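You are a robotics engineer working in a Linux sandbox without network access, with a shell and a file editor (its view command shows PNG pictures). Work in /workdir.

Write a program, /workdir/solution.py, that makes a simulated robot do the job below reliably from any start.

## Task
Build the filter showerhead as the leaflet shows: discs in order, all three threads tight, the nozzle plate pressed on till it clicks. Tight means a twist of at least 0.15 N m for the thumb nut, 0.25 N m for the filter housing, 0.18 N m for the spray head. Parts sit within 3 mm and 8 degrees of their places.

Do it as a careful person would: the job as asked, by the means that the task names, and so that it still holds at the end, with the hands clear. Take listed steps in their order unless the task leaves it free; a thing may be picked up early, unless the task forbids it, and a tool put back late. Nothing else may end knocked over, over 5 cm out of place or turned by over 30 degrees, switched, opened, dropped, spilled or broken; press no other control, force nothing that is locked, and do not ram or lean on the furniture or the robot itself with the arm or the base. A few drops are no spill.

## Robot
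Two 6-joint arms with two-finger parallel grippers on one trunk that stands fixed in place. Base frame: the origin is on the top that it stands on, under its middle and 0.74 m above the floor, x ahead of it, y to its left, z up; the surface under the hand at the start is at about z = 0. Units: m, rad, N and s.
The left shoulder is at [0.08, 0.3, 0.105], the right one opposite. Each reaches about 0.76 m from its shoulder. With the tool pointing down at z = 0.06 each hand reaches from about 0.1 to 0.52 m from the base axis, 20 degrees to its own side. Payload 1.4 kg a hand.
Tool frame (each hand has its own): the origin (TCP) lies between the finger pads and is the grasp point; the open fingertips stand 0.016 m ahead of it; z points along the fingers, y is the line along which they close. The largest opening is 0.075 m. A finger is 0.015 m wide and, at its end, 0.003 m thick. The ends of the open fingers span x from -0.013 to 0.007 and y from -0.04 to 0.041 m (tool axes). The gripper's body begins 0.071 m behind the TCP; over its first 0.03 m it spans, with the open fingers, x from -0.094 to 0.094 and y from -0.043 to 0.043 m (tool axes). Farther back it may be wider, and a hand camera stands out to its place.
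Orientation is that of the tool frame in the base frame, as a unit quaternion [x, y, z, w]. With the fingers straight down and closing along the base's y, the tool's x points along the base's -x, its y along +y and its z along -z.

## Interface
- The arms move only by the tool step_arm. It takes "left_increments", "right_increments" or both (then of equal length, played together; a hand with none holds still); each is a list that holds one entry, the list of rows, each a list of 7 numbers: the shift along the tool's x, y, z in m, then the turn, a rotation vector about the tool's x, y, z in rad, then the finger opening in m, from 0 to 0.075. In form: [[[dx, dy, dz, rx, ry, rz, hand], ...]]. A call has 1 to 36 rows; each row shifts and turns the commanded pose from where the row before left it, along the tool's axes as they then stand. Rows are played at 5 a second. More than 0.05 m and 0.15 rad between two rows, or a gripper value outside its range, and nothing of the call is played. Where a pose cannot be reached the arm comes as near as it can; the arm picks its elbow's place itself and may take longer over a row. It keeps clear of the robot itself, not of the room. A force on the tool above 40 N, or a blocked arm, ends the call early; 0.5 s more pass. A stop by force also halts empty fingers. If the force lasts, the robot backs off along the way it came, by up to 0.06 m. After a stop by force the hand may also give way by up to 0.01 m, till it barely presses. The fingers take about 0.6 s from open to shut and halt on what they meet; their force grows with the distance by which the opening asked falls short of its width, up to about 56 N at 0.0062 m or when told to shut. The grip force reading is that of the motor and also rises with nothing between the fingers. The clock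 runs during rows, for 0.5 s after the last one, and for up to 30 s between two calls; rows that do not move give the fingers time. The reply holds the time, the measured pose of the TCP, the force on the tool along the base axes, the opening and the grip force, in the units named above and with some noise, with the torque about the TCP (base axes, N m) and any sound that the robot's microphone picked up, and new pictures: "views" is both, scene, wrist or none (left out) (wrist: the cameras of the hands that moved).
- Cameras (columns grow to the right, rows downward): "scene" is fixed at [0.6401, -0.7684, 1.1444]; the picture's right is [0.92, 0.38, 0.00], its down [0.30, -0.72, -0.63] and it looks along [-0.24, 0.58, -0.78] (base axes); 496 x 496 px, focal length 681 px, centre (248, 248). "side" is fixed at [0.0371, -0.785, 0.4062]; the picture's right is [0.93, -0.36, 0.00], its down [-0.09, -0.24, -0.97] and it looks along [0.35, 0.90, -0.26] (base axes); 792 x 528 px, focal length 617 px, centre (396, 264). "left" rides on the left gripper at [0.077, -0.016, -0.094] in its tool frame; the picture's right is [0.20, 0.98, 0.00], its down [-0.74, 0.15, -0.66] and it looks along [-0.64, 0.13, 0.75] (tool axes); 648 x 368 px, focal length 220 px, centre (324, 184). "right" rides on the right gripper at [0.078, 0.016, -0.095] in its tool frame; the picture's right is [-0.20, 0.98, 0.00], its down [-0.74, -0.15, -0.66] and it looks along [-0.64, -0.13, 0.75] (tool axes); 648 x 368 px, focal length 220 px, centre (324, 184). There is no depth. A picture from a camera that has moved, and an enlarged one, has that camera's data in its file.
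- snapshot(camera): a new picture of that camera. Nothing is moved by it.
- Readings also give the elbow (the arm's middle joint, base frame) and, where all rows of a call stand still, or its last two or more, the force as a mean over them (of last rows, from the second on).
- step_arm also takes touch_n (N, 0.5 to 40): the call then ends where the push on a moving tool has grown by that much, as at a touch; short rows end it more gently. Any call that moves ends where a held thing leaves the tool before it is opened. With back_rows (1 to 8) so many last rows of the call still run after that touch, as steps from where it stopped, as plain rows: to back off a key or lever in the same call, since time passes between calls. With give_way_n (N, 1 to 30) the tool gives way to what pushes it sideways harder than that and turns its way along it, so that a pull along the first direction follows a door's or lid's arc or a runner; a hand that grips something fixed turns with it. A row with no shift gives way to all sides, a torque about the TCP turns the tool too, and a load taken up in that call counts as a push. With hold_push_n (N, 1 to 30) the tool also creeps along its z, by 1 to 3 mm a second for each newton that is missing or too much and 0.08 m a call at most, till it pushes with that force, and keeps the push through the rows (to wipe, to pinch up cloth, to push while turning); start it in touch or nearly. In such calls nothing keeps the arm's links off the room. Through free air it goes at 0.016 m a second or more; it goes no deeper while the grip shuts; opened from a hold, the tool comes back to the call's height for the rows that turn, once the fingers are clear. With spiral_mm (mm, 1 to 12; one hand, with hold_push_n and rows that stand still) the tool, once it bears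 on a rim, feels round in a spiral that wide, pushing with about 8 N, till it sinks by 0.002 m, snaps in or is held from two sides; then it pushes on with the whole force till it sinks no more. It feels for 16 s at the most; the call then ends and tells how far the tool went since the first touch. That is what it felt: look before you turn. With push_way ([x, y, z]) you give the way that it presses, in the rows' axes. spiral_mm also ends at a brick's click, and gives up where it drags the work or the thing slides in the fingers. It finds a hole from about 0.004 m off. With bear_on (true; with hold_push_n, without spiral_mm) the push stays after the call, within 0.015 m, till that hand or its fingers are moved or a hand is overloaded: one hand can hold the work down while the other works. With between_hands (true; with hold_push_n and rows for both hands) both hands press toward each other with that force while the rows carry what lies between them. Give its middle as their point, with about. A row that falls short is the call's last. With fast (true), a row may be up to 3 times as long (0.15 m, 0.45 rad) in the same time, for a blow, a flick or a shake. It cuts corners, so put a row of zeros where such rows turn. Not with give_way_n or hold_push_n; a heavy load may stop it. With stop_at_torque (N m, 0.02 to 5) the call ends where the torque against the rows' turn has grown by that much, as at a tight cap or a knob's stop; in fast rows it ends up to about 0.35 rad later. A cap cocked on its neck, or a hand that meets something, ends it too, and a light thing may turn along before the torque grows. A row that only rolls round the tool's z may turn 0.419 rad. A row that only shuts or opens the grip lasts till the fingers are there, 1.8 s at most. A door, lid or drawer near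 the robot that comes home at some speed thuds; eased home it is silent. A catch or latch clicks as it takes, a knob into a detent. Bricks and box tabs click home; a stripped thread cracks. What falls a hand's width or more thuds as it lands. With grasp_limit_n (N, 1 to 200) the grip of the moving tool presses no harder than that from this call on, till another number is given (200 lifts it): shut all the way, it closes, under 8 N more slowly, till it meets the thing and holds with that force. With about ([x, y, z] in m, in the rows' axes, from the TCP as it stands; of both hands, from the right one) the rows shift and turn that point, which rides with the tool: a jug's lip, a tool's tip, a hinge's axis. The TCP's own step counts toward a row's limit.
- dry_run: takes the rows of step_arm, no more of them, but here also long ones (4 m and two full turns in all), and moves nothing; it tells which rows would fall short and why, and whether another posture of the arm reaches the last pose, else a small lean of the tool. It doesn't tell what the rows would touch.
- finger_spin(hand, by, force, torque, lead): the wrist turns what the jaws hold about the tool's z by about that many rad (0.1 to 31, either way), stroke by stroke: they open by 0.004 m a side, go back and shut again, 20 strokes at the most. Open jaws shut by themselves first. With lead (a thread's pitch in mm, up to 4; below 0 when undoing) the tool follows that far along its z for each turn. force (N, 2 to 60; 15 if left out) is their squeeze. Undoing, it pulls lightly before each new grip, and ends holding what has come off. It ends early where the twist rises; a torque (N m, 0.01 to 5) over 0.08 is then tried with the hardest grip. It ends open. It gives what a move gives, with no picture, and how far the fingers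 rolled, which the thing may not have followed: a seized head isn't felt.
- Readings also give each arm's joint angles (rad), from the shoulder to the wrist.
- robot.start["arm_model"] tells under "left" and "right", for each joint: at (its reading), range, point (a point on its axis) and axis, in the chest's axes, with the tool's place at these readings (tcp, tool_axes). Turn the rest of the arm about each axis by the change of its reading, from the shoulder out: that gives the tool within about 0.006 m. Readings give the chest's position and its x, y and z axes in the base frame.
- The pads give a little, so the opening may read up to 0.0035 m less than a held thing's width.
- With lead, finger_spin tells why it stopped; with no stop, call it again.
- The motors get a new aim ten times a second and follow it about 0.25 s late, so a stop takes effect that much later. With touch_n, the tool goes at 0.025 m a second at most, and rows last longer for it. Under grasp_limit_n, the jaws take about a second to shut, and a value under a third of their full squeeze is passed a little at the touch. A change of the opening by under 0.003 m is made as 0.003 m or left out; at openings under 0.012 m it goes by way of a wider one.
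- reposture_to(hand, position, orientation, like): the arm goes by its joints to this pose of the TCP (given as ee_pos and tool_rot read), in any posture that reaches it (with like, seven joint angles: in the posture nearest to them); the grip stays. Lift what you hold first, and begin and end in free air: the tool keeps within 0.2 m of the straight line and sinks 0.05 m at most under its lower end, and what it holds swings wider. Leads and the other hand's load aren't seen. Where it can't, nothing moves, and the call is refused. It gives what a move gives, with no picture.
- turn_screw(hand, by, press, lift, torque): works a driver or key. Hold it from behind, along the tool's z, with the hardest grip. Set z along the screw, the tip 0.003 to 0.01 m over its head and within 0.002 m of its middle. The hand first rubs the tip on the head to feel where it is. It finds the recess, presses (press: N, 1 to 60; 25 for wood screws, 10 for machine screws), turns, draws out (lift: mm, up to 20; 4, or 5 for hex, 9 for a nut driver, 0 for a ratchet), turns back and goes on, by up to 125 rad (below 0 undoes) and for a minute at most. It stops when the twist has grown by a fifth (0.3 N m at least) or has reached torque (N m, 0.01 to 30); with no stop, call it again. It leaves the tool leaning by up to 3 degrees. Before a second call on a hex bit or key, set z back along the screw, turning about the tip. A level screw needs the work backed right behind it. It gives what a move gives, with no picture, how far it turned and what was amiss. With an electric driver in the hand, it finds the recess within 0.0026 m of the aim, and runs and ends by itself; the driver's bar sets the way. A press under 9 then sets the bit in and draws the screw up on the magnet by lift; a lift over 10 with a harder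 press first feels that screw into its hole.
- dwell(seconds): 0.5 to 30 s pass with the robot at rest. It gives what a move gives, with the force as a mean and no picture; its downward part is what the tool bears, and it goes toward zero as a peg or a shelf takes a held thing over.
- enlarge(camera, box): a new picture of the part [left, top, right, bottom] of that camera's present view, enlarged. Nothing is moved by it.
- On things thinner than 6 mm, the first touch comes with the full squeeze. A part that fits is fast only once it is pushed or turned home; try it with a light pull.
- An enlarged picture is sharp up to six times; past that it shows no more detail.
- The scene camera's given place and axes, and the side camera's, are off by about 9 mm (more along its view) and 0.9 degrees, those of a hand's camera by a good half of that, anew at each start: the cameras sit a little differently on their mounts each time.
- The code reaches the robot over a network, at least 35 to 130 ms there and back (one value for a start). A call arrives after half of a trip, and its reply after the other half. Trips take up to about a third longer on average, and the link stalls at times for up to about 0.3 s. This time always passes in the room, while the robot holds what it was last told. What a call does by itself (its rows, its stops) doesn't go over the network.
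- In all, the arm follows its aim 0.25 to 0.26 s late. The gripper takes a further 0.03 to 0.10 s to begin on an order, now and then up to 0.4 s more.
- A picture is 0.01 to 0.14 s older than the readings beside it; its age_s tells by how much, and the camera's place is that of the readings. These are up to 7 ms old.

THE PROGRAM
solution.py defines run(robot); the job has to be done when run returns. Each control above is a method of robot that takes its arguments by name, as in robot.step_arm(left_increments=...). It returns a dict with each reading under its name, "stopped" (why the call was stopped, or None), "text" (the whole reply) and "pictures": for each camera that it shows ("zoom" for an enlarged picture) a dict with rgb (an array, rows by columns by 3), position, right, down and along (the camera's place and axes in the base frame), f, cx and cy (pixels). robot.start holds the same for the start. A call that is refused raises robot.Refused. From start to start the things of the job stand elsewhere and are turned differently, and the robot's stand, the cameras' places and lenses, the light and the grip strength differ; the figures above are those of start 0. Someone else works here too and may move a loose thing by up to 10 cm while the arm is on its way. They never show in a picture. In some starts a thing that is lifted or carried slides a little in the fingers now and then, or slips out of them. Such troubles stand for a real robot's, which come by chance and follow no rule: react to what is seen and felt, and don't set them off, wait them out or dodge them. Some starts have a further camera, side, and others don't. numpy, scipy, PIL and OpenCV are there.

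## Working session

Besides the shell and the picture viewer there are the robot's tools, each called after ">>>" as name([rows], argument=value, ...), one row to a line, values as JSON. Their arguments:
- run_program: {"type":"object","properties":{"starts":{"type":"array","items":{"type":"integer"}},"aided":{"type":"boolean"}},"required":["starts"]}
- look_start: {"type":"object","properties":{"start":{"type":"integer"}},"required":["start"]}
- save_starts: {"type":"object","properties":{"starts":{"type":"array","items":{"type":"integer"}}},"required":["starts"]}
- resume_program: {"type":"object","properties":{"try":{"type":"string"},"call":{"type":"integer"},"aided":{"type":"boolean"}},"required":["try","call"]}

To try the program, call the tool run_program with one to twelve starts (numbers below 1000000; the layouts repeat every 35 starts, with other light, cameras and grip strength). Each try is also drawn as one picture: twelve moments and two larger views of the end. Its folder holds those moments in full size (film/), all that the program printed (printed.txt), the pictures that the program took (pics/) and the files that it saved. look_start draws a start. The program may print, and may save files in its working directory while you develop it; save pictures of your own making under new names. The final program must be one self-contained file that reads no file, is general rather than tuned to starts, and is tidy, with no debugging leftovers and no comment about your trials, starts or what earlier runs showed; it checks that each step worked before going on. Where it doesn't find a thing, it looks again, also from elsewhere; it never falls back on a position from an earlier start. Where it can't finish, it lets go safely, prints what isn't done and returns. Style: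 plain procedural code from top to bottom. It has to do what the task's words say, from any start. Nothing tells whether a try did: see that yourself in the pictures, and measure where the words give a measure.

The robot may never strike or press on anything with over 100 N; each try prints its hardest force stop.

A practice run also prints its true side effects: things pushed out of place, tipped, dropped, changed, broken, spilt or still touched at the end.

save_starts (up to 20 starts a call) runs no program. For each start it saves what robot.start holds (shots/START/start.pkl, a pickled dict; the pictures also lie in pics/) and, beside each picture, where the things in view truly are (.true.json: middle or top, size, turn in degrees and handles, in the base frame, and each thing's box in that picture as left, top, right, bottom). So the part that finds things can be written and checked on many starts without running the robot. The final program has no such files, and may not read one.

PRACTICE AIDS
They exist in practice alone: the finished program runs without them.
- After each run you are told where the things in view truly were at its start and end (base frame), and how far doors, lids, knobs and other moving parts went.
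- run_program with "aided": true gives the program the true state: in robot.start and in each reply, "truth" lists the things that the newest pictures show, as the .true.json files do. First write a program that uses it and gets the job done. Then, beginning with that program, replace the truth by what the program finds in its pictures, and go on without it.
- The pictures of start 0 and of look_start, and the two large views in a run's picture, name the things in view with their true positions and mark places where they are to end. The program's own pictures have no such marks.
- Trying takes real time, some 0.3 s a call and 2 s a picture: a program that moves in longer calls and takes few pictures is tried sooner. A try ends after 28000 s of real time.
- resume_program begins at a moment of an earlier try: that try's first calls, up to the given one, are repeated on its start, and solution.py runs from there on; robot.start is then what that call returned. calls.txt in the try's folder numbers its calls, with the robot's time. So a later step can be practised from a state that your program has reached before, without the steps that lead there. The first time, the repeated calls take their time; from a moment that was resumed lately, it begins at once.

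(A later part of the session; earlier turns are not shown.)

```bash
cd /workdir && cp -r src src_ctx14 && cat src/a_arm.py src/d_see.py src/e_match.py
```

```text
from functools import partial

import cv2
import numpy as np
from scipy.optimize import least_squares
from scipy.spatial.distance import cdist
from scipy.spatial.transform import Rotation

SIDE = {"left": 1, "right": -1}
OTHER = {"left": "right", "right": "left"}
UP = np.array([0.0, 0.0, 1.0])
TABLE = np.array([0.35, 0.05, 0.0])
WIDE = 0.075

# The six joints of an arm: their ranges, their stiffness, the lag that friction gives them, and a raised resting posture.
LOW = np.array([-2.1, -0.9, 0.42, -1.536, -1.536, -2.059])
HIGH = np.array([2.1, 2.059, 3.054, 1.536, 1.536, 2.059])
STIFF = np.array([80, 80, 80, 10, 10, 10])
LAG = np.array([0.004, 0.012, 0.012, 0.011, 0.006, 0.006])
REST = np.array([0.0, -0.55, 1.75, 1.3, 0.0, 0.0])
AXES = (2, 1, 1, 1, 0, 2)
LINKS = np.array([[0.02, 0, 0], [0, 0, 0.264], [-0.06, 0, 0.245], [0, 0, 0.074], [0, 0, 0], [0.044, 0, 0.1663]])
MAST = np.array([(0, 0, 0.01, 0.055)] + [(-0.3 * max(z - 0.1, 0), 0, z, 0.04) for z in np.arange(0.06, 0.7, 0.04)])

# What makes an arm differ from its readings: joint zeros, joint sag per N m, shift and turn of its foot,
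# shift and turn of its camera. The usual value and the spread of each.
ZERO, SAG, FOOT, LEAN, MOUNT, SKEW = slice(0, 6), slice(6, 12), slice(12, 15), slice(15, 18), slice(18, 21), slice(21, 24)
USUAL = np.r_[np.zeros(6), 0, 0.001, 0.002, 0.008, 0.027, 0, 0, 0, 0.008, 0, -0.008, 0, np.zeros(6)]
SPREAD = np.r_[0.015, 0.02, 0.02, 0.06, 0.035, 0.035, 1e-6, 0.0005, 0.001, 0.003, 0.008, 1e-6,
               [0.015] * 3, [0.009] * 3, [0.007] * 3, [0.008] * 3]

state = {}
errors = {}
aim = {}
opening = {}
load = {}
things = {}
held = {}
built = []
tried = []


class Trouble(Exception):
    """A step that did not work."""


class Missing(Trouble):
    """A part that was looked for everywhere in vain."""


# ---------------------------------------------------------------- geometry

def norm(v):
    return np.linalg.norm(v, axis=-1)


def unit(v):
    return v / (norm(v)[..., None] + 1e-12)


def steps(start, end, size):
    return np.linspace(start, end, int(abs(end - start) / size) + 2)[1:]


def rot(vector):
    return Rotation.from_rotvec(vector).as_matrix()


def rotvec(matrix):
    return Rotation.from_matrix(matrix).as_rotvec()


def turn(axis, angle):
    """Turns about the x, y or z axis, for one angle or an array of them."""
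    angle = np.asarray(angle, float)
    matrix = np.zeros(angle.shape + (3, 3))
    i, j = (axis + 1) % 3, (axis + 2) % 3
    matrix[..., axis, axis] = 1
    matrix[..., i, i] = matrix[..., j, j] = np.cos(angle)
    matrix[..., j, i] = np.sin(angle)
    matrix[..., i, j] = -np.sin(angle)
    return matrix


def apply(matrix, vector):
    return (matrix @ np.asarray(vector)[..., None])[..., 0]


def tool_axes(heading, tilt):
    """The fingers close level; they point down at tilt 0 and rise toward the heading."""
    return turn(2, heading) @ turn(1, np.pi - np.asarray(tilt))


def foot(hand):
    return np.array([0.06, 0.3 * SIDE[hand], 0.105])


def bearing(hand, point):
    way = point - foot(hand)
    return np.arctan2(way[1], way[0])


# ---------------------------------------------------------------- the arms

def chain(hand, q):
    """The places of the joints followed by the TCP, and the axes of each link."""
    points, frames = [np.broadcast_to(foot(hand), q.shape[:-1] + (3,))], [np.eye(3)]
    for j in range(6):
        frames.append(frames[-1] @ turn(AXES[j], q[..., j]))
        points.append(points[-1] + frames[-1] @ LINKS[j])
    return points, frames[1:]


def forward(hand, q):
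    points, frames = chain(hand, q)
    return points[6], frames[5]


def jacobian(hand, q):
    """How the TCP shifts and the tool turns with each joint, one row a joint."""
    points, frames = chain(hand, q)
    axes = np.array([frames[j][:, AXES[j]] for j in range(6)])
    return np.c_[np.cross(axes, points[6] - np.array(points[:6])), axes]


def inverse(hand, p, axes):
    """Joint angles for tool poses; the elbow comes out straight where they are too far."""
    wrist = p - axes @ LINKS[5] - foot(hand)
    swing = np.arctan2(wrist[..., 1], wrist[..., 0])
    local = turn(2, -swing) @ axes
    pitch = (np.arctan2(local[..., 0, 2], local[..., 2, 2]) + 1) % (2 * np.pi) - 1
    out = norm(wrist[..., :2]) - 0.02 - 0.074 * np.sin(pitch)
    up = wrist[..., 2] - 0.074 * np.cos(pitch)
    a, b = 0.264, norm(LINKS[2])
    bend = np.arccos(np.clip((out ** 2 + up ** 2 - a * a - b * b) / (2 * a * b), -1, 1))
    shoulder = np.arctan2(out, up) - np.arctan2(b * np.sin(bend), a + b * np.cos(bend))
    elbow = bend + np.arctan2(0.06, 0.245)
    return np.stack([swing, shoulder, elbow, pitch - shoulder - elbow, -np.arcsin(np.clip(local[..., 1, 2], -1, 1)),
                     np.arctan2(local[..., 1, 0], local[..., 1, 1])], -1)


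def weight_torque(hand, q):
    """The torque that the arm's own weight puts on each joint."""
    points, frames = chain(hand, q)
    masses = [(1, 1.47, (points[1] + points[2]) / 2), (2, 0.98, (points[2] + points[3]) / 2),
              (3, 0.47, (points[3] + points[4]) / 2), (5, 0.9, points[4] + 0.053 * frames[5][..., 2])]
    torque = np.zeros(q.shape)
    for j in range(1, 5):
        lever = sum(mass * (middle - points[j]) for link, mass, middle in masses if link >= j)
        axis = frames[j][..., AXES[j]]
        torque[..., j] = 9.81 * (lever[..., 0] * axis[..., 1] - lever[..., 1] * axis[..., 0])
    return torque


def true_joints(hand, q, e):
    return q + e[ZERO] + e[SAG] * weight_torque(hand, q)


def true_pose(hand, q, e=None):
    """Where the tool really is at these joint readings."""
    e = errors[hand] if e is None else e
    p, axes = forward(hand, true_joints(hand, q, e))
    lean = rot(e[LEAN])
    return foot(hand) + e[FOOT] + (p - foot(hand)) @ lean.T, lean @ axes


def joints_for(hand, p, axes):
    """The joint readings at which the tool really is at this pose."""
    e = errors[hand]
    lean = rot(e[LEAN])
    q = inverse(hand, foot(hand) + (p - foot(hand) - e[FOOT]) @ lean, lean.T @ axes) - e[ZERO]
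    return q - e[SAG] * weight_torque(hand, q)


def slack(q):
    """How far the joints are from the ends of their ranges, and the elbow from being stretched."""
    return np.minimum((q - LOW) * [1, 1, 0.5, 1, 1, 1], HIGH - q).min(-1)


def reading(hand, name):
    return np.array(state["reply"][f"{hand}_{name}"])


def joints(hand):
    j, s = reading(hand, "joint angles"), SIDE[hand]
    q = np.array([-s * j[0], j[1], j[3], j[4], -s * (j[5] - np.pi / 2), -s * j[6]])
    fine = inverse(hand, reading(hand, "ee_pos"), forward(hand, q)[1])
    return fine if np.abs(fine - q).max() < 0.01 else q


def pose(hand):
    return true_pose(hand, joints(hand))


def width(hand):
    return float(reading(hand, "gripper_width"))


# ---------------------------------------------------------------- pictures

def camera_axes(picture):
    return Rotation.from_matrix(np.array([picture["right"], picture["down"], picture["along"]]).T).as_matrix()


def camera_at(hand, p, axes, e=None):
    """The place and axes of a hand's camera for a tool pose."""
    e = errors[hand] if e is None else e
    offset, mounted = state["mount"][hand]
    return p + axes @ (offset + e[MOUNT]), axes @ rot(e[SKEW]) @ mounted


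def view_of(hand, picture):
    """A hand camera's picture, with the joint readings at which it was taken."""
    return placed({"hand": hand, "q": joints(hand), "gap": width(hand), "other": (joints(OTHER[hand]), width(OTHER[hand])),
                   "rgb": np.asarray(picture["rgb"]),
                   "f": picture["f"], "c": np.array([picture["cx"], picture["cy"]]) - 0.5})


def placed(view):
    """Sets where the camera really was, by the present knowledge of the arm."""
    view["p"], view["R"] = camera_at(view["hand"], *true_pose(view["hand"], view["q"]))
    return view


def project(view, points):
    local = (points - view["p"]) @ view["R"]
    return view["c"] + view["f"] * local[..., :2] / np.maximum(local[..., 2:], 1e-3)


def rays(view, pixels):
    flat = (np.asarray(pixels) - view["c"]) / view["f"]
    return unit(np.concatenate([flat, np.ones(flat.shape[:-1] + (1,))], -1) @ view["R"].T)


def snapshot(hand):
    return view_of(hand, command("snapshot", camera=hand)["pictures"][hand])


def close_up(hand, point, radius):
    """An enlarged picture of what lies within a radius of a point."""
    f, size = state["lens"][hand]
    p, axes = camera_at(hand, *pose(hand))
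    local = (point - p) @ axes
    depth = max(local[2], 0.03)
    half = np.clip(f * radius * norm(local) / depth ** 2, size[1] / 12, size[1] / 2) * size / size[1]
    corner = np.clip(size / 2 + f * local[:2] / depth - half, 0, size - 2 * half)
    box = [int(v) for v in (*corner, *(corner + 2 * half))]
    return view_of(hand, command("enlarge", camera=hand, box=box)["pictures"]["zoom"])


def begin(robot):
    """Takes in the robot's first readings."""
    state.update(robot=robot, reply=robot.start, mount={}, lens={})
    for hand in SIDE:
        errors[hand], opening[hand], load[hand] = USUAL.copy(), WIDE, ()
        aim[hand] = p, axes = forward(hand, joints(hand))
        picture = robot.start["pictures"][hand]
        state["mount"][hand] = (np.array(picture["position"]) - p) @ axes, axes.T @ camera_axes(picture)
        state["lens"][hand] = picture["f"], np.array(np.shape(picture["rgb"])[1::-1])


# ---------------------------------------------------------------- matching outlines of round things

def frame(axis):
    """Axes whose z is the given one."""
    x = unit(np.cross([0, 1, 0] if abs(axis[1]) < 0.9 else [1, 0, 0], axis))
    return np.array([x, np.cross(axis, x), axis]).T


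def hidden(shape, points, eye):
    """Which points the round body with this profile (radius, height) hides from the eye."""
    a, b = shape[:-1], shape[1:]
    way, far = unit(eye - points), norm(eye - points)[:, None]
    x, y, z, dx, dy, dz = (column[:, None] for column in (*points.T, *way.T))
    flat = np.abs(b[:, 1] - a[:, 1]) < 1e-6
    with np.errstate(all="ignore"):
        t = (a[flat, 1] - z) / dz
        r = np.hypot(x + t * dx, y + t * dy)
        covered = ((t > 0.0007) & (t < far) & ((r - a[flat, 0]) * (r - b[flat, 0]) < 0)).any(1)
        a, b = a[~flat], b[~flat]
        slope = (b[:, 0] - a[:, 0]) / (b[:, 1] - a[:, 1])
        r, dr = a[:, 0] - 2e-5 + slope * (z - a[:, 1]), slope * dz
        square, linear = dx * dx + dy * dy - dr * dr, x * dx + y * dy - r * dr
        root = np.sqrt(linear * linear - square * (x * x + y * y - r * r))
        for t in ((root - linear) / square, (-root - linear) / square):
            covered |= ((t > 0.0007) & (t < far) & ((z + t * dz - a[:, 1]) * (z + t * dz - b[:, 1]) < 0)).any(1)
    return covered


def outline(shape, eye, gap):
    """Points on the visible rims and flanks of a round body, and the way the line runs at each."""
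    points, ways = [], []
    for i, (r, z, sharp) in enumerate(shape):
        if r > 0:
            angle = np.linspace(0, 2 * np.pi, max(16, int(2 * np.pi * r / gap)), endpoint=False)
            out = eye[0] * np.cos(angle) + eye[1] * np.sin(angle) - r
            facing = [dz * out > dr * (eye[2] - z) for dr, dz, _ in np.diff(shape[max(i - 1, 0):i + 2], axis=0)]
            angle = angle[(facing[0] != facing[-1]) | (sharp > 0)]
            points.append(np.c_[r * np.cos(angle), r * np.sin(angle), 0 * angle + z])
            ways.append(np.c_[-np.sin(angle), np.cos(angle), 0 * angle])
    for (r0, z0, _), (r1, z1, _) in zip(shape, shape[1:]):
        cosine = (r0 + (r1 - r0) * (eye[2] - z0) / (z1 - z0)) / norm(eye[:2]) if z1 - z0 > 0.0012 else 1
        if abs(cosine) < 1:
            count = max(2, int((z1 - z0) / gap))
            for angle in np.arctan2(eye[1], eye[0]) + np.array([1, -1]) * np.arccos(cosine):
                a, b = (np.array([r * np.cos(angle), r * np.sin(angle), z]) for r, z in ((r0, z0), (r1, z1)))
                points.append(a + (np.arange(count)[:, None] + 0.5) / count * (b - a))
                ways.append(np.tile(unit(b - a), (count, 1)))
    points, ways = np.vstack(points), np.vstack(ways)
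    seen = ~hidden(shape, points, eye)
    return points[seen], ways[seen]


def inside(view, pixels, border=3):
    return ((pixels > border) & (pixels < np.array(view["rgb"].shape[1::-1]) - 1 - border)).all(-1)


def behind_robot(view, points, trim):
    """Which points the robot, made a little thinner, hides from a view."""
    if "robot" not in view:
        hand = view["hand"]
        own = np.column_stack(arm_balls(hand, view["q"], view["gap"]))[np.r_[:10, 10 + np.flatnonzero(hand_balls(hand, WIDE)[:, 2] > -0.09)]]
        view["robot"] = np.vstack([own, np.column_stack(arm_balls(OTHER[hand], *view["other"])), MAST * [1, 1, 1, 0.8],
                                   [(*foot(h)[:2], z, 0.04) for h in SIDE for z in (0.045, 0.105)]]) - [*view["p"], 0]
    middles, radii = view["robot"][:, :3], view["robot"][:, 3] - trim
    along = unit(points - view["p"]) @ middles.T
    return ((along > 0) & (along < norm(points - view["p"])[..., None]) & (norm(middles) ** 2 - along ** 2 < radii ** 2)).any(-1)


def contour(view, thing):
    """The outline of a round thing, flattened along its dent if it has one: its points from its foot, and their normals in the picture."""
    shape, p, axes, dent = thing["shape"], thing["p"], frame(thing["axis"]), thing.get("dent", np.zeros(3))
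    eye = (view["p"] - p) @ axes
    if not inside(view, project(view, p + shape[:, 1:2] * thing["axis"]), -view["f"] * 0.04 / norm(eye)).any():
        return np.zeros((0, 3)), np.zeros((0, 2))
    points, ways = np.array(outline(shape, eye, max(2.5 * norm(eye) / view["f"], 0.0006))) @ axes.T @ (np.eye(3) - np.outer(unit(dent), dent))
    pixels = project(view, p + points)
    along = unit(project(view, p + points + 1e-4 * ways) - pixels)
    seen = inside(view, pixels) & ~behind_robot(view, p + points, 0.001) & (points @ thing["axis"] > thing.get("from", -1))
    if "tower" in view:
        seen &= ~hidden(view["tower"]["shape"], p + points - view["tower"]["p"], view["p"] - view["tower"]["p"])
    return points[seen], np.c_[along[:, 1], -along[:, 0]][seen]


def sample(image, pixels, how=cv2.INTER_LINEAR):
    grid = np.clip(pixels, -9, 9999).reshape(-1, pixels.shape[-2], 2).astype(np.float32)
    values = cv2.remap(image, grid, None, how, borderMode=cv2.BORDER_REPLICATE)
    return values.reshape(pixels.shape[:-1] + image.shape[2:])


def soft(view):
    if "soft" not in view:
        view["soft"] = cv2.GaussianBlur(np.sqrt(view["rgb"].astype(np.float32) / 255), (0, 0), 0.7)
    return view["soft"]


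def on_edges(view, pixels, normals, reach):
    """Shifts of up to so many pixels, and how well each lays an outline on edges that run its way."""
    if "grain" not in view:
        x, y = (cv2.Sobel(soft(view), -1, k, 1 - k) / 8 for k in (1, 0))
        view["grain"] = np.dstack([(x * x - y * y).sum(-1), (2 * x * y).sum(-1)]) / ((x * x + y * y).sum(-1, keepdims=True) + 1e-4)
    grain = cv2.GaussianBlur(view["grain"], (0, 0), reach / 22)
    shifts = np.stack(np.meshgrid(*[np.linspace(-reach, reach, 31)] * 2), -1).reshape(-1, 2)
    doubled = np.c_[normals[:, 0] ** 2 - normals[:, 1] ** 2, 2 * normals[:, 0] * normals[:, 1]]
    return shifts, np.einsum("snk,nk->s", sample(grain, shifts[:, None] + pixels), doubled) / (len(pixels) + 30)


def best_shift(view, pixels, normals, reach):
    shifts, scores = on_edges(view, pixels, normals, reach)
    return shifts[(scores * (1 - 0.25 * (norm(shifts) / reach) ** 2)).argmax()]


def slid(thing, views, reach):
    """The thing moved, by up to a reach and less in height, to where its outline lies best on edges, with how well it does."""
    moves = reach * np.stack(np.meshgrid(*[np.linspace(-1, 1, 31)] * 2, np.linspace(-0.4, 0.4, 13)), -1).reshape(-1, 31, 3)
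    total = -0.1 * abs(moves[..., 2]) / reach
    for view in views:
        points, normals = (rows[::2] for rows in contour(view, thing))
        if len(points) > 5:
            middle = thing["p"] + points.mean(0)
            pixels = view["f"] * reach / norm(middle - view["p"])
            scores = on_edges(view, project(view, thing["p"] + points), normals, pixels)[1].reshape(31, 31)
            total = total + sample(np.pad(scores, 1).astype(np.float32), 16 + 15 * (project(view, middle + moves) - project(view, middle)) / pixels)
    return dict(thing, p=thing["p"] + moves.reshape(-1, 3)[total.argmax()], sure=total.max())


def edges(view, pixels, normals, reach):
    """The clearest edge near each pixel along its normal, and how much to trust it."""
    steps = np.arange(-reach - 1, reach + 1.01, 0.5)
    across = pixels[:, None] + steps[:, None] * normals[:, None]
    along = np.c_[-normals[:, 1], normals[:, 0]][:, None]
    strip = sum(sample(soft(view), across + k * along, cv2.INTER_CUBIC) for k in (-1.5, 0, 1.5)) / 3
    slope = norm(np.gradient(strip, 0.5, axis=1))
    peaks = (slope[:, 1:-1] >= slope[:, :-2]) & (slope[:, 1:-1] > slope[:, 2:])
    best = (peaks * np.sqrt(slope[:, 1:-1]) * np.exp(-0.5 * (steps[1:-1] / reach) ** 2)).argmax(1) + 1
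    a, b, c = (slope[np.arange(len(pixels)), best + k] for k in (-1, 0, 1))
    offset = np.where(peaks.any(1), steps[best] + 0.25 * (a - c) / np.minimum(a - 2 * b + c, -1e-9), 0)
    return pixels + offset[:, None] * normals, peaks.any(1) * np.clip(b / 0.03, 0, 1)
```

```bash
cd /workdir && cat src/f_colour.py src/g_calib.py src/h_find.py
```

```text
# ---------------------------------------------------------------- colours

# Lightness, redness and yellowness (see tint), and how much each may differ.
COLOURS = {"table": ((4.9, 0.015, 0.01), (0.45, 0.055, 0.05)), "pale": ((5.25, 0.16, 0.1), (0.35, 0.05, 0.045)),
           "black": ((3.75, 0.2, 0.15), (0.5, 0.15, 0.2)), "red": ((4.55, 0.9, 0.4), (0.45, 0.32, 0.15)),
           "orange": ((4.85, 0.58, 0.58), (0.35, 0.13, 0.13)), "yellow": ((4.9, 0.29, 0.85), (0.45, 0.1, 0.27)),
           "green": ((5.05, -0.01, 0.27), (0.45, 0.06, 0.09)), "blue": ((4.6, -0.33, -0.42), (0.5, 0.14, 0.14)),
           "wood": ((5.05, 0.29, 0.34), (0.4, 0.07, 0.09))}


def pixel_grid(view, step):
    rows, columns = view["rgb"].shape[:2]
    return np.stack(np.meshgrid(np.arange(step // 2, columns, step), np.arange(step // 2, rows, step)), -1)


def on_level(view, pixels, z):
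    """Where the rays through these pixels meet a level plane."""
    way = rays(view, pixels)
    return view["p"] + way * ((z - view["p"][2]) / np.minimum(way[..., 2:], -1e-3))


def open_view(view):
    """A mask of the pixels in which the robot itself does not show."""
    if "open" not in view:
        met = behind_robot(view, view["p"] + rays(view, pixel_grid(view, 4)), 0)
        view["open"] = cv2.resize(1 - met.astype(np.float32), view["rgb"].shape[1::-1]) > 0.9
    return view["open"]


def blanked(view, *ignored):
    """The view without the pixels in which known things show; the board and the block are left in, as a part may fall on them."""
    posts, grid = obstacles("board", *ignored), pixel_grid(view, 6)
    posts = posts[(posts[:, 4] == 0) | (norm(posts[:, :2] - things["stand"]["p"][:2]) > 0.01)]
    met = [(beside(on_level(view, grid, z), posts[posts[:, 3] > z - 0.008]) < 0.005).any(-1) for z in np.arange(0, view["p"][2], 0.012)]
    free = cv2.resize(1 - np.any(met, 0).astype(np.float32), view["rgb"].shape[1::-1]) > 0.5
    return {**{key: view[key] for key in ("hand", "rgb", "f", "c", "p", "R")}, "open": open_view(view) & free}


def logs(view):
    r, g, b = np.moveaxis(np.log(cv2.GaussianBlur(view["rgb"].astype(np.float32), (0, 0), 0.7) + 10), -1, 0)
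    return np.dstack([(r + g + b) / 3, r - g, g - b])


def find_cast(views):
    """A camera's colour cast, from the bluest part of the table."""
    some = np.vstack([logs(view)[4::8, 4::8][norm(on_level(view, pixel_grid(view, 8), 0)[..., :2] - [0.3, 0]) < 0.5] for view in views])
    some = some[some[:, 0] > 4.5]
    low, high = np.percentile(some[:, 1] + some[:, 2], [3, 25])
    state["cast", views[0]["hand"]] = np.median(some[abs(some[:, 1] + some[:, 2] - (low + high) / 2) < (high - low) / 2], 0) * [0, 1, 1]


def tint(view):
    """Each pixel's lightness, redness and yellowness as logarithms, the last two counted from the table's."""
    return logs(view) - state["cast", view["hand"]].astype(np.float32)


def painted(view, colour):
    """For each pixel, how much it is of a colour and whether it can be seen at all, from 0 to 200.

    Ruby is the seal's colour; soot is the washer's, which is much darker than the yellow limiter in the same light."""
    if colour not in view:
        t = tint(view)
        odds = {name: np.exp(-0.5 * (((t - np.float32(mean)) / np.float32(spread)) ** 2).sum(-1)) for name, (mean, spread) in COLOURS.items()}
        total = 0.1 + sum(odds.values())
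        likes = {name: 1.1 * odd / total for name, odd in odds.items()}
        slope = np.sqrt(sum(cv2.Sobel(t[..., 0], -1, k, 1 - k) ** 2 for k in (0, 1)))
        likes["edge"] = cv2.GaussianBlur(np.clip(slope / 0.3 - 0.15, 0, 1), (0, 0), 1)
        likes["thin"] = np.clip(cv2.morphologyEx(t[..., 0], cv2.MORPH_BLACKHAT, np.ones((9, 9))) / 0.5 - 0.4, 0, 1) * (t[..., 1] < 0.45)
        likes["odd"] = np.clip(1 - likes["table"] - likes["wood"], 0, 1)
        likes["ruby"] = np.clip((t[..., 1] - t[..., 2] - 0.22) / 0.2, 0, 1)
        limiter = (likes["yellow"] > 0.4) & (norm(pixel_grid(view, 1) - np.array(t.shape[1::-1]) / 2) < len(t) / 4)
        likes["soot"] = np.clip((max(np.median(np.r_[t[limiter, 0], [0] * 50]), 4.6) - 0.45 - t[..., 0]) / 0.35, 0, 1)
        seen = 200 * np.pad(open_view(view)[1:-1, 1:-1], 1).astype(np.float32)
        view.update({name: np.dstack([like * seen + 0.5, seen]).astype(np.uint8) for name, like in likes.items()})
    return view[colour]


def filtered(view, colour):
    """The view with all but one colour blanked for the search for edges."""
    like = painted(view, colour)[..., :1] / np.float32(200)
    return {**{key: value for key, value in view.items() if key != "grain"}, "soft": like * soft(view) + 0.7 * (1 - like)}


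def share(views, colour, points):
    """How much of a colour the views show at each of these points."""
    total = sum(sample(painted(view, colour), project(view, points)).astype(np.float32) for view in views)
    return total[..., 0] / (total[..., 1] + 20)


def blobs(view):
    """The middles and colours of the round patches that the table surrounds."""
    t = tint(view)
    things = cv2.morphologyEx(((norm(t[..., 1:]) > 0.16) | (t[..., 0] < 4.2) | ~open_view(view)).astype(np.uint8),
                              cv2.MORPH_OPEN, np.ones((3, 3), np.uint8))
    found = []
    for border in cv2.findContours(things, cv2.RETR_LIST, cv2.CHAIN_APPROX_NONE)[0]:
        pixels = border[:, 0]
        if len(pixels) < 20 or not inside(view, pixels, 1).all() or not open_view(view)[pixels[:, 1], pixels[:, 0]].all():
            continue
        (_, radius), middle = cv2.minEnclosingCircle(on_level(view, pixels, 0.007)[:, :2].astype(np.float32)), pixels.mean(0)
        area, hull = cv2.contourArea(border), cv2.contourArea(cv2.convexHull(border))
        ring = (middle + 0.7 * (pixels - middle)).astype(int)
        if 0.005 < radius < 0.05 and area > 0.9 * hull and things[ring[:, 1], ring[:, 0]].mean() > 0.8:
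            found.append((middle, np.median(t[ring[:, 1], ring[:, 0]], 0)))
    return found


# ---------------------------------------------------------------- learning how the arms really stand

def tip_corners(gap):
    return np.array([[0.007, s * (gap / 2 + 0.0015), 0.016] for s in (1, -1)])


def find_tips(views):
    """The pixels of the two fingertips, which stay in place while the background changes."""
    grey = np.median([view["rgb"].mean(-1, dtype=np.float32) for view in views], 0).astype(np.float32)
    fine = cv2.resize(grey, None, fx=5, fy=5, interpolation=cv2.INTER_CUBIC)
    dark = fine < (np.percentile(grey, 10) + np.percentile(grey, 50)) / 2
    labels = cv2.connectedComponents(dark.astype(np.uint8))[1]
    rows, columns = np.nonzero(labels == np.bincount(labels[dark]).argmax())
    p, axes = true_pose(views[0]["hand"], views[0]["q"])
    guesses = project(views[0], p + tip_corners(views[0]["gap"]) @ axes.T)[:, 0]
    tips = []
    for guess in guesses:
        side = (columns / 5 - guesses.mean()) * (guess - guesses.mean()) > 0
        top = np.sort(rows[side])[12]
        tips.append([columns[side & (rows < top + 9)].mean() / 5 - 0.4, top / 5 - 0.7])
    state["tips", views[0]["hand"]] = views[0], np.array(tips)


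def softened(miss, scale):
    """Misses whose squares grow only slowly beyond a scale."""
    return np.sign(miss) * scale * np.sqrt(np.log1p((miss / scale) ** 2))


def cameras(views):
    return np.array([view["p"] for view in views]), np.array([view["R"] for view in views])


def calibrate(views, misses, more=()):
    """Finds the arms' errors, and more unknowns, that make the misses seen from these views least."""
    hands = np.array([view["hand"] for view in views])
    q = np.array([view["q"] for view in views])

    def total(x):
        p, axes, rest = np.zeros((len(q), 3)), np.zeros((len(q), 3, 3)), [x[:48]]
        for hand, e in zip(SIDE, USUAL + SPREAD * x[:48].reshape(2, 24)):
            p[hands == hand], axes[hands == hand] = camera_at(hand, *true_pose(hand, q[hands == hand], e), e)
            view, tips = state["tips", hand]
            offset, mounted = camera_at(hand, np.zeros(3), np.eye(3), e)
            rest.append(6 * (project(dict(view, p=offset, R=mounted), tip_corners(view["gap"])) - tips).ravel())
        return np.concatenate([misses(x[48:], p, axes), *rest])

    x = least_squares(total, np.concatenate([(errors[hand] - USUAL) / SPREAD for hand in SIDE] + [more]), max_nfev=6).x
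    errors.update(zip(SIDE, USUAL + SPREAD * x[:48].reshape(2, 24)))
    for view in views:
        placed(view)
    return x[48:]


def calibrate_roughly(views):
    """Makes the views agree on where the coloured patches lie, whatever they are."""
    calibrate(views, lambda *_: [])
    spots = [(i, np.r_[(pixel - view["c"]) / view["f"], 1], colour) for i, view in enumerate(views) for pixel, colour in blobs(view)]
    if len(spots) < 10:
        raise Trouble("too little is seen on the table")
    index, ways, colours = (np.array(column) for column in zip(*spots))
    a, b = np.nonzero((index[:, None] < index) & (norm((colours[:, None] - colours) * [0.4, 1, 1]) < 0.25))

    def apart(p, axes):
        way = apply(axes[index], ways)
        ground = p[index] + way * (0.01 - p[index, 2:]) / np.minimum(way[:, 2:], -0.1)
        return (ground[a] - ground[b])[:, :2]

    for reach in (0.1, 0.04, 0.015):
        near = norm(apart(*cameras(views))) < reach
        a, b = a[near], b[near]
        calibrate(views, lambda _, p, axes: softened(apart(p, axes).ravel(), reach / 5) / 0.003)


# ---------------------------------------------------------------- measuring where things are

def refine(things, views, reaches=(3, 2, 1), arms=False):
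    """Shifts and tilts things, each by about its play, till their outlines lie on the edges in the views.

    The reaches, in mm, say how far off an edge may be in each round. With arms, the arms' errors are learnt too."""
    first = np.array([[thing["p"], thing["axis"]] for thing in things])
    play = np.array([thing["play"] for thing in things])
    frames = np.array([frame(axis) for axis in first[:, 1]])
    x = np.zeros(5 * len(things))

    def moves(x):
        x = x.reshape(-1, 5)
        return x[:, :3] * play[:, [0, 0, 1]], rot(apply(frames[:, :, :2], x[:, 3:] * play[:, 2:]))

    for reach in reaches:
        turns, found = moves(x)[1], []
        for k, thing in enumerate(things):
            for i, view in enumerate(views):
                points, normals = contour(view, thing)
                if len(points) > 5:
                    pixels = max(1.5, reach / 1000 * view["f"] / norm(view["p"] - thing["p"]))
                    at = project(view, thing["p"] + points)
                    if pixels > 8:
                        edge, trust = edges(view, at + best_shift(view, at, normals, pixels), normals, 3 + pixels / 8)
                    else:
                        edge, trust = edges(view, at, normals, pixels)
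                    weight = np.sqrt(trust * 10000 / view["f"] / (len(points) + 30))
                    found.append(np.c_[np.tile([k, i, view["f"], max(0.5, pixels / 4)], (len(points), 1)), points @ turns[k], normals, edge - view["c"], weight, trust])
        if not found:
            return np.zeros(len(things))
        found = np.vstack(found)
        (k, i), (f, scale), (weight, trust) = found[:, :2].T.astype(int), found[:, 2:4].T, found[:, 11:].T

        def off_edge(x, p, axes):
            shifts, turns = moves(x)
            local = np.einsum("ni,nij->nj", (first[:, 0] + shifts)[k] + np.einsum("nij,nj->ni", turns[k], found[:, 4:7]) - p[i], axes[i])
            return ((f[:, None] * local[:, :2] / local[:, 2:] - found[:, 9:11]) * found[:, 7:9]).sum(1)

        def misses(x, p, axes):
            return np.r_[weight * softened(off_edge(x, p, axes), scale), x]

        x = calibrate(views, misses, x) if arms else least_squares(misses, x, args=cameras(views), max_nfev=8).x
        for thing, (p, axis), shift, turned in zip(things, first, *moves(x)):
            thing.update(p=p + shift, axis=turned @ axis)
    on_edge = trust * np.exp(-(off_edge(x, *cameras(views)) / (1.5 * scale)) ** 2)
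    return np.bincount(k, on_edge, len(things)) / (np.bincount(k, minlength=len(things)) + 10)


# ---------------------------------------------------------------- finding things by their colours

def hoop(radius, z, count=12):
    angle = np.linspace(0, 2 * np.pi, count, endpoint=False) + 100 * radius
    return np.c_[radius * np.cos(angle), radius * np.sin(angle), np.full(count, z)] / 1000


def dots(xs, ys, z):
    return np.array([(x, y, z) for x in xs for y in ys]) / 1000


def fringe(x, y, z):
    return np.vstack([dots((-x, x), (-0.7 * y, 0, 0.7 * y), z), dots((-0.8 * x, -0.3 * x, 0.3 * x, 0.8 * x), (-y, y), z)])


def patch(colour, radius, z, hole=True):
    """The marks of a round patch: its colour inside the rim, not outside or in its hole, and table around it."""
    return [(np.vstack([hoop(0.6 * radius, z, 6), hoop(0.85 * radius, z)]), colour, 0.8 if hole else 0.5),
            (hoop(1.2 * radius + 2, z), colour, -0.8), (hoop(2, z - 2, 3), colour, -0.3 if hole else 0.3),
            (hoop(1.2 * radius + 12, 0, 8), "table", 0.2)]


def rim(radius, z):
    """The marks of a pale round thing where bright light makes the table pale too."""
    return [(hoop(radius, z, 16), "edge", 0.7), (hoop(1.2 * radius + 8, z), "edge", -0.9), (hoop(0.6 * radius, z, 6), "pale", 0.3)]


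# What each kind of thing shows as it lies about: points (mm), their colour and their weight.
MARKS = {
    "pale": patch("pale", 23, 10), "copper": patch("yellow", 23, 13), "carbon": patch("black", 23, 13),
    "clay": patch("orange", 23, 13), "zeolite": patch("green", 23, 13), "nut": patch("blue", 14, 11),
    "plate": patch("pale", 29, 13, False), "head": patch("pale", 25, 62, False),
    "pale rim": rim(23, 8), "plate rim": rim(29, 8), "head rim": rim(27, 57),
    "chrome": [(np.vstack([hoop(8, 30, 6), hoop(18, 27)]), "odd", 0.7), (np.vstack([hoop(8, 30, 6), hoop(18, 27)]), "edge", 0.7),
               (hoop(50, 20), "odd", -0.7), (hoop(50, 20), "edge", -0.7)],
    "limiter": [(hoop(3, 14, 6), "yellow", 0.8), (hoop(13, 12, 6), "yellow", -1), (hoop(16, 5, 6), "table", 0.2)],
    "seal": [(hoop(27.5, 20, 24), "red", 1.3), (hoop(20, 20), "red", -1)],
    "washer": [(hoop(8.7, 20), "thin", 1.2), (hoop(15, 20), "thin", -1), (hoop(19, 20), "black", -1)],
    "board": [(np.vstack([fringe(66, 36, 8), dots((20,), (-20, 20), 8)]), "wood", 0.7), (fringe(75, 45, 8), "wood", -0.7),
              (hoop(27.5, 20) - [0.024, 0, 0], "red", 0.4)],
    "block": [(fringe(46, 36, 28), "wood", 0.5), (hoop(17, 74), "pale", 0.3),
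              (np.vstack([fringe(47, 37, 15), dots((-65, -57, 57, 65), (-6, 6), 2)]), "table", -0.5),
              (np.vstack([dots((-63, 63), (-32, -22, 22, 32), 0), dots((-40, -15, 15, 40), (-52, 52), 10)]), "table", 0.7)],
    "housing": [(dots((-35, -15, 5, 25, 40), (-29, 29), 29), "edge", 0.5),
                (np.vstack([dots((-65, -48, 50), (-20, 20), 50), dots((-65, -48, 50), (0,), 58)]), "edge", 0.4),
                (np.vstack([dots((-61, -53, 49), (-14, 0, 14), 55), dots((58,), (0,), 36)]), "table", -0.7),
                (np.vstack([dots((-50, -20, 10, 40), (-43, 43), 29), dots((-15, 0, 15), (-10, 10), 40)]), "edge", -0.5),
                (np.vstack([dots((-50, -20, 10, 40), (-45, 45), 29), dots((63,), (-24, 24), 29)]), "table", 0.7)],
    "leaflet": [(np.vstack([dots(range(-195, 200, 39), (-95 + z / 2,), z) for z in (20, 100, 200)]), "pale", 0.3),
                (np.vstack([dots(range(-175, 180, 25), (-95 + z / 2,), z) for z in (45, 110, 175)]), "edge", 0.6),
                (dots(range(-195, 200, 39), (-115,), 0), "table", 0.3), (dots((-225, 225), (-95, -80, -65), 0), "table", 0.3)],
}


def tipped(poses):
    """The axes of poses given as x, y, z, a tilt about x and y, and a turn about z."""
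    return rot(poses[..., 3:] * [1, 1, 0]) @ turn(2, poses[..., 5])


def likeness(kind, views, poses):
    """How well a kind of thing at each of these poses explains the views; about 1 at best."""
    if len(poses) > 5000:
        return np.concatenate([likeness(kind, views, some) for some in np.array_split(poses, len(poses) // 5000 + 1)])
    score, axes = 0, np.swapaxes(tipped(poses), 1, 2)
    for points, colour, weight in MARKS[kind]:
        score = score + weight * share(views, colour, poses[:, None, :3] + points @ axes).mean(-1)
    return score


def improve(score, best, spread, count=150):
    """The pose near these that scores best, and its score, by ever closer trials."""
    dice = np.random.RandomState(0)
    for shrink in 0.7 ** np.arange(7):
        poses = np.vstack([best, best[dice.randint(len(best), size=count)] + shrink * dice.randn(count, 6) * spread])
        scores = score(poses)
        best = poses[np.argsort(-scores)[:count // 20]]
    return best[0], scores.max()


def ground(places):
    """The height of what a thing would lie on at these places."""
    rests = np.array(things["board"]["posts"] + things["stand"]["posts"][:2])
    return ((beside(places, rests) < 0.003) * rests[:, 3]).max(-1)


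def candidates(kind, views, middle, reach, posts, drop=None, earlier=()):
    """The likeliest poses for a kind of thing within reach of a point, clear of the posts.

    A fallen thing's marks have dropped, and what showed such marks in earlier views counts against them."""
    size = norm(MARKS[kind][0][0][:, :2]).max()
    step, turns = np.clip(size / 4, 0.003, 0.04), 24 if size > 0.04 else 1
    places = np.stack(np.meshgrid(*[np.arange(-reach, reach, step)] * 2), -1).reshape(-1, 2)
    places = places[norm(places) < reach] + middle[:2]
    places = places[beside(places, posts).min(1) > min(size / 2, 0.015)]
    if not len(places):
        return []
    places = np.c_[places, np.zeros(len(places)) if drop is None else ground(places) - drop]
    poses = np.vstack([np.c_[places, np.tile([0, 0, yaw], (len(places), 1))] for yaw in np.arange(turns) * 2 * np.pi / turns])

    def score(poses):
        scores = likeness(kind, views, poses)
        if earlier and scores.max() > 0.15:
            scores[scores > 0.15] -= 0.7 * np.maximum(likeness(kind, earlier, poses[scores > 0.15]) - 0.15, 0)
        return scores

    scores, found = score(poses), []
    for _ in range(min(12 if kind in ("housing", "block") else 3, len(poses))):
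        best = poses[scores.argmax()]
        scores[(norm(poses[:, :2] - best[:2]) < 0.03) & (np.cos(poses[:, 5] - best[5]) > 0.7)] = -9
        found.append(improve(score, best[None], [step / 2, step / 2, 0, 0, 0, 0.15 * (turns > 1)]))
    return found
```

```bash
cd /workdir && cat src/i_parts.py
```

```text
# ---------------------------------------------------------------- the parts

def profile(*rows):
    """Radius and height (mm) along the side of a round body, and whether a rim shows there."""
    return np.array(rows, float) * [0.001, 0.001, 1]


def disc(hole, radius, height):
    return profile((hole, 0, 1), (radius, 0, 0), (radius, 0.3, 1), (radius, height - 0.7, 1), (radius - 0.7, height, 0),
                   (hole + 1.4, height, 0), (hole, height - 1.4, 1), (hole, 0, 0))


def band(inner, outer, height):
    return profile((inner, 0.5, 1), (inner + 0.5, 0, 0), (outer - 0.5, 0, 0), (outer, 0.5, 1), (outer, height - 0.5, 1),
                   (outer - 0.5, height, 0), (inner + 0.5, height, 0), (inner, height - 0.5, 1), (inner, 0.5, 0))


DISC, MESH = disc(5.6, 23, 13), disc(5.6, 23, 8)

# The marks by which each thing is found, and its shape.
KINDS = {
    "leaflet": ("leaflet", None), "board": ("board", None),
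    "stand": ("block", profile((0, 52, 0), (31, 52, 1), (31, 60, 1), (24.3, 60, 0), (24.3, 73, 0), (23, 74, 1), (4.9, 74, 0),
                               (4.9, 154, 1), (4.5, 154, 0), (4.5, 165.5, 0), (4.1, 166, 0), (4.1, 168, 1), (0, 168, 0))),
    "copper disc": ("copper", DISC), "clay disc": ("clay", DISC), "zeolite disc": ("zeolite", DISC),
    "carbon disc": ("carbon", DISC), "thumb nut": ("nut", disc(5.3, 14, 13)),
    "first mesh": ("pale", MESH), "second mesh": ("pale", MESH), "calcium disc": ("pale", DISC),
    "spray head": ("head", profile((0, 0, 0), (15.6, 0, 1), (15.6, 24.7, 0), (29, 43.5, 0), (29, 53.5, 1), (25, 53.5, 0),
                                   (25, 60.8, 0), (23.8, 62, 1), (0, 62, 0))),
    "nozzle plate": ("plate", profile((0, 0, 0), (29, 0, 1), (29, 10.5, 1), (27, 12.5, 0), (0, 12.5, 0))),
    "flow limiter": ("limiter", profile((0, 0, 0), (5.2, 0, 0), (6.5, 1, 1), (6.5, 18.5, 1), (5.2, 20, 1), (0, 20, 0))),
    "housing": ("housing", profile((0, 16, 0), (24.8, 16, 0), (24.8, 1.5, 0), (26.3, 0, 1), (29, 0, 1), (29, 16, 1), (28.4, 16, 0),
                                   (28.4, 110.5, 1), (28.4, 113.5, 1), (24, 116, 0), (10.4, 116, 0), (10.2, 131, 1),
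                                   (8.4, 131, 0), (7, 129.6, 1), (7, 120, 0), (0, 120, 0))),
    "seal": ("seal", band(25, 29.4, 5)), "washer": ("washer", band(7.1, 10.4, 5)),
}


def thing_at(name, pose):
    """A thing lying at a pose of its marks; its play says how far it may be from there sideways, in height and in tilt."""
    axes = tipped(pose)
    thing = {"name": name, "shape": KINDS[name][1], "p": pose[:3], "axis": axes[:, 2], "yaw": pose[5], "play": (0.01, 0.001, 0)}
    if name == "housing":
        thing.update(p=pose[:3] + axes @ [-0.0655, 0, 0.029], axis=axes[:, 0], play=(0.01, 0.002, 0.05))
    elif name in ("seal", "washer"):
        thing.update(p=pose[:3] + 0.0175 * axes[:, 2], play=(0.005, 0.003, 0.2))
    return thing


def middle_of(thing):
    return thing["p"] + (0 if thing["shape"] is None else thing["axis"] * thing["shape"][:, 1].max() / 2)


def note(thing):
    """Enters a thing, with the room that it takes, among those that are known."""
    name, p, yaw = thing["name"], thing["p"], thing["yaw"]
    if name == "leaflet":
        posts = [post(p + turn(2, yaw) @ [0, y, 0], 0, top, (0.215, 0.1 - top / 3), yaw) for y, top in ((0.012, 0.04), (0.02, 0.1), (0.03, 0.16), (0.04, 0.22), (0.05, 0.28))]
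    elif name == "board":
        posts = [post(p, 0, 0.008, (0.07, 0.04), yaw), post(p + turn(2, yaw) @ [-0.024, 0, 0], 0, 0.016, (0.015, 0.034), yaw),
                 post(p + turn(2, yaw) @ [0.046, 0, 0], 0, 0.014, (0.006, 0.006), yaw)]
    elif name == "stand":
        posts = [post(p, 0, 0.031, (0.051, 0.041), yaw), post(p, 0, 0.006, (0.071, 0.012), yaw), post(p, 0.031, 0.075), post(p, 0.005, 0.168)]
    elif name == "housing" and thing["axis"][2] < 0.7:
        yaw = np.arctan2(thing["axis"][1], thing["axis"][0])
        posts = [post(middle_of(thing), 0, top, (0.066, half), yaw) for half, top in ((0.029, 0.044), (0.02, 0.058))]
    else:
        (radius, height), lean = thing["shape"][:, :2].max(0), norm(thing["axis"][:2])
        posts = [post(middle_of(thing), np.hypot(radius, lean * height / 2), p[2] + height * abs(thing["axis"][2]) + radius * lean)]
    things[name] = dict(thing, posts=posts)


def sightings(name, views, middle, reach, posts):
    """The thing at the places where it fits these views best, each with how sure that is; 1 is a clear sight."""
    kind, shape = KINDS[name]
    found = []
    for pose, like in [each for marks in (kind, f"{kind} rim") if marks in MARKS for each in candidates(marks, views, middle, reach, posts)]:
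        if kind in ("seal", "washer"):
            pose, like = improve(partial(likeness, kind, views), pose[None], [0.004, 0.004, 0.002, 0.3, 0.3, 0], 400)
        thing = thing_at(name, pose)
        thing["sure"] = like if shape is None else 0.6 * like + refine([thing], views, (5, 3, 2, 1))[0]
        if kind == "block":
            turns = np.c_[np.tile([*thing["p"], 0, 0], (60, 1)), np.radians(np.arange(0, 180, 3))]
            thing["yaw"] = turns[likeness(kind, views, turns).argmax(), 5]
        found.append(thing)
    return found


def spot(name, views, middle=TABLE, reach=0.62):
    """Notes a thing where it fits these views best."""
    found = sightings(name, views, middle, reach, obstacles(*things) if name in ("seal", "washer") else obstacles(name, "seal", "washer"))
    if not found:
        raise Trouble(f"the {name} is not seen")
    note(max(found, key=lambda thing: thing["sure"]))


# ---------------------------------------------------------------- looking over the table

SURVEY = np.array([[-0.3, -0.3, 1.7, 1.3, 0.3, -1.1], [0, -0.3, 1.8, 1.2, 0.5, -1.7], [0.2, -0.2, 1.4, 1.4, 0.6, -1.9],
                   [0.85, -0.42, 1.88, 1.4, 1, -1.2], [1.1, -0.55, 1.92, 1.3, 0.4, -1.8], [0.4, -0.5, 1.8, 1.3, 0.2, -1.2],
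                   [-0.2, -0.45, 1.8, 1.35, 0, 0], [-0.6, -0.4, 1.8, 1.3, -0.4, 1.4]])


def sweep(hand, swing=0.0):
    """Pictures of the table from high postures."""
    views = []
    for q in (SURVEY + [swing, 0, 0, 0, 0, 0]) * [SIDE[hand], 1, 1, 1, SIDE[hand], SIDE[hand]]:
        if clearance(hand, q, obstacles()) > 0.01:
            travel(hand, q)
            views.append(snapshot(hand))
    travel(hand, REST)
    return views


def identify(views):
    """Calibrates the arms on the views and finds everything in them."""
    calibrate_roughly(views)
    for name in KINDS:
        if name == "spray head":
            discs = [thing for thing in things.values() if thing["shape"] is not None]
            refine(discs, views, (3, 2, 1), arms=True)
            pale = sorted(discs[-3:], key=lambda thing: thing["p"][2] + thing["shape"][:, 1].max())
            for thing, called in zip(pale, ("first mesh", "second mesh", "calcium disc")):
                thing.update(name=called, shape=KINDS[called][1], p=thing["p"] * [1, 1, 0])
            for thing in discs:
                note(thing)
        spot(name, views, *(things["board"]["p"], 0.08) if name in ("seal", "washer") else (TABLE, 0.85 if name == "leaflet" else 0.62))


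def note_wall():
    """Keeps the arms off the wall, which runs behind the leaflet, parallel to the board."""
    leaflet, board = things["leaflet"], things["board"]
    back = turn(2, board["yaw"])[:, 1]
    back = back * np.sign(back @ (leaflet["p"] - board["p"]))
    things["wall"] = {"posts": [post(leaflet["p"] + 0.605 * back, 0, 2, (2, 0.5), board["yaw"])]}


def out_of_sight(name, point, eyes):
    """From which of these places other things hide a point of a thing."""
    posts, sight = obstacles(name, "board"), eyes + np.linspace(0.1, 0.9, 9)[:, None, None] * (point - eyes)
    return ((beside(sight, posts) < 0.008) & (sight[..., 2:] < posts[:, 3] + 0.003)).any((0, 2))


def look_at(hand, point, tilt, distance, swing, slant, more_posts=(), name=None):
    """Takes a hand's camera to where it sees a point, or a named thing there, about as asked; tells whether there is such a place.

    The swing is counted from the way the arm reaches out, the slant from the middle of the picture toward the fingers."""
    wishes = np.stack(np.meshgrid(np.arange(-1.8, 1.81, 0.15), np.arange(-0.6, 0.61, 0.15), (1, 1.2, 1.45, 1.9)), -1).reshape(-1, 3)
    axes = tool_axes(bearing(hand, point) + swing + wishes[:, 0], tilt + wishes[:, 1])
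    offset, camera = camera_at(hand, np.zeros(3), axes)
    eyes = point - unit(camera @ [0, slant, 1]) * distance * wishes[:, 2:]
    q = joints_for(hand, eyes - offset, axes)
    cost = norm(wishes * [1, 1.5, 1.5] - [0, 0, 1.5]) + (2 * out_of_sight(name, point, eyes) if name else 0)
    cost[(slack(q) < 0.08) | (clearance(hand, q, np.vstack([obstacles(), *more_posts]), 0.04) < 0.02)] = np.inf
    if np.isfinite(cost.min()):
        travel(hand, q[cost.argmin()])
    return np.isfinite(cost.min())


def look_over(swing):
    """Finds everything and learns how the arms stand, from two sweeps and close looks at the stand."""
    views = []
    for hand in SIDE:
        views += sweep(hand, swing)
        find_cast(views[-len(SURVEY):])
        find_tips(views[-len(SURVEY):])
    identify(views)
    note_wall()
    rod = things["stand"]["p"] * [1, 1, 0] + [0, 0, 0.11]
    for hand in SIDE:
        for tilt, distance, swing, slant in ((0.6, 0.19, -0.9, -0.2), (0.85, 0.17, 0, 0), (0.6, 0.19, 0.9, -0.2)):
            if look_at(hand, rod, tilt, distance, swing, slant):
                views += [close_up(hand, rod, 0.075), snapshot(hand)]
        travel(hand, REST)
    firm = [things[name] for name in KINDS if name not in ("leaflet", "board", "housing", "seal", "washer")]
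    for thing in firm:
        thing.update(p=thing["p"] * [1, 1, 0], play=(0.01, 0, 0))
    sure = refine(firm, views, (14, 7, 3, 2, 1), arms=True)
    say("firm", sure.round(2))  # dev
    if min(sure[0], np.median(sure)) < 0.2:
        raise Trouble("the stand and the parts are not made out")
    for thing in firm:
        note(thing)
    for name in ("board", "housing", "seal", "washer"):
        spot(name, views, middle_of(things[name]), 0.025)
    state["views"] = [blanked(view) for view in views[:2 * len(SURVEY)]]


def survey():
    """Looks over the table, from other postures again if need be."""
    for hand in SIDE:
        follow(hand, np.linspace(joints(hand), REST, 9)[1:])
    for swing in (0, -0.1):
        try:
            return look_over(swing)
        except Trouble as trouble:
            print(f"Looking again: {trouble}.")
            things.clear()
            errors.update(left=USUAL.copy(), right=USUAL.copy())
    return look_over(-0.2)
```

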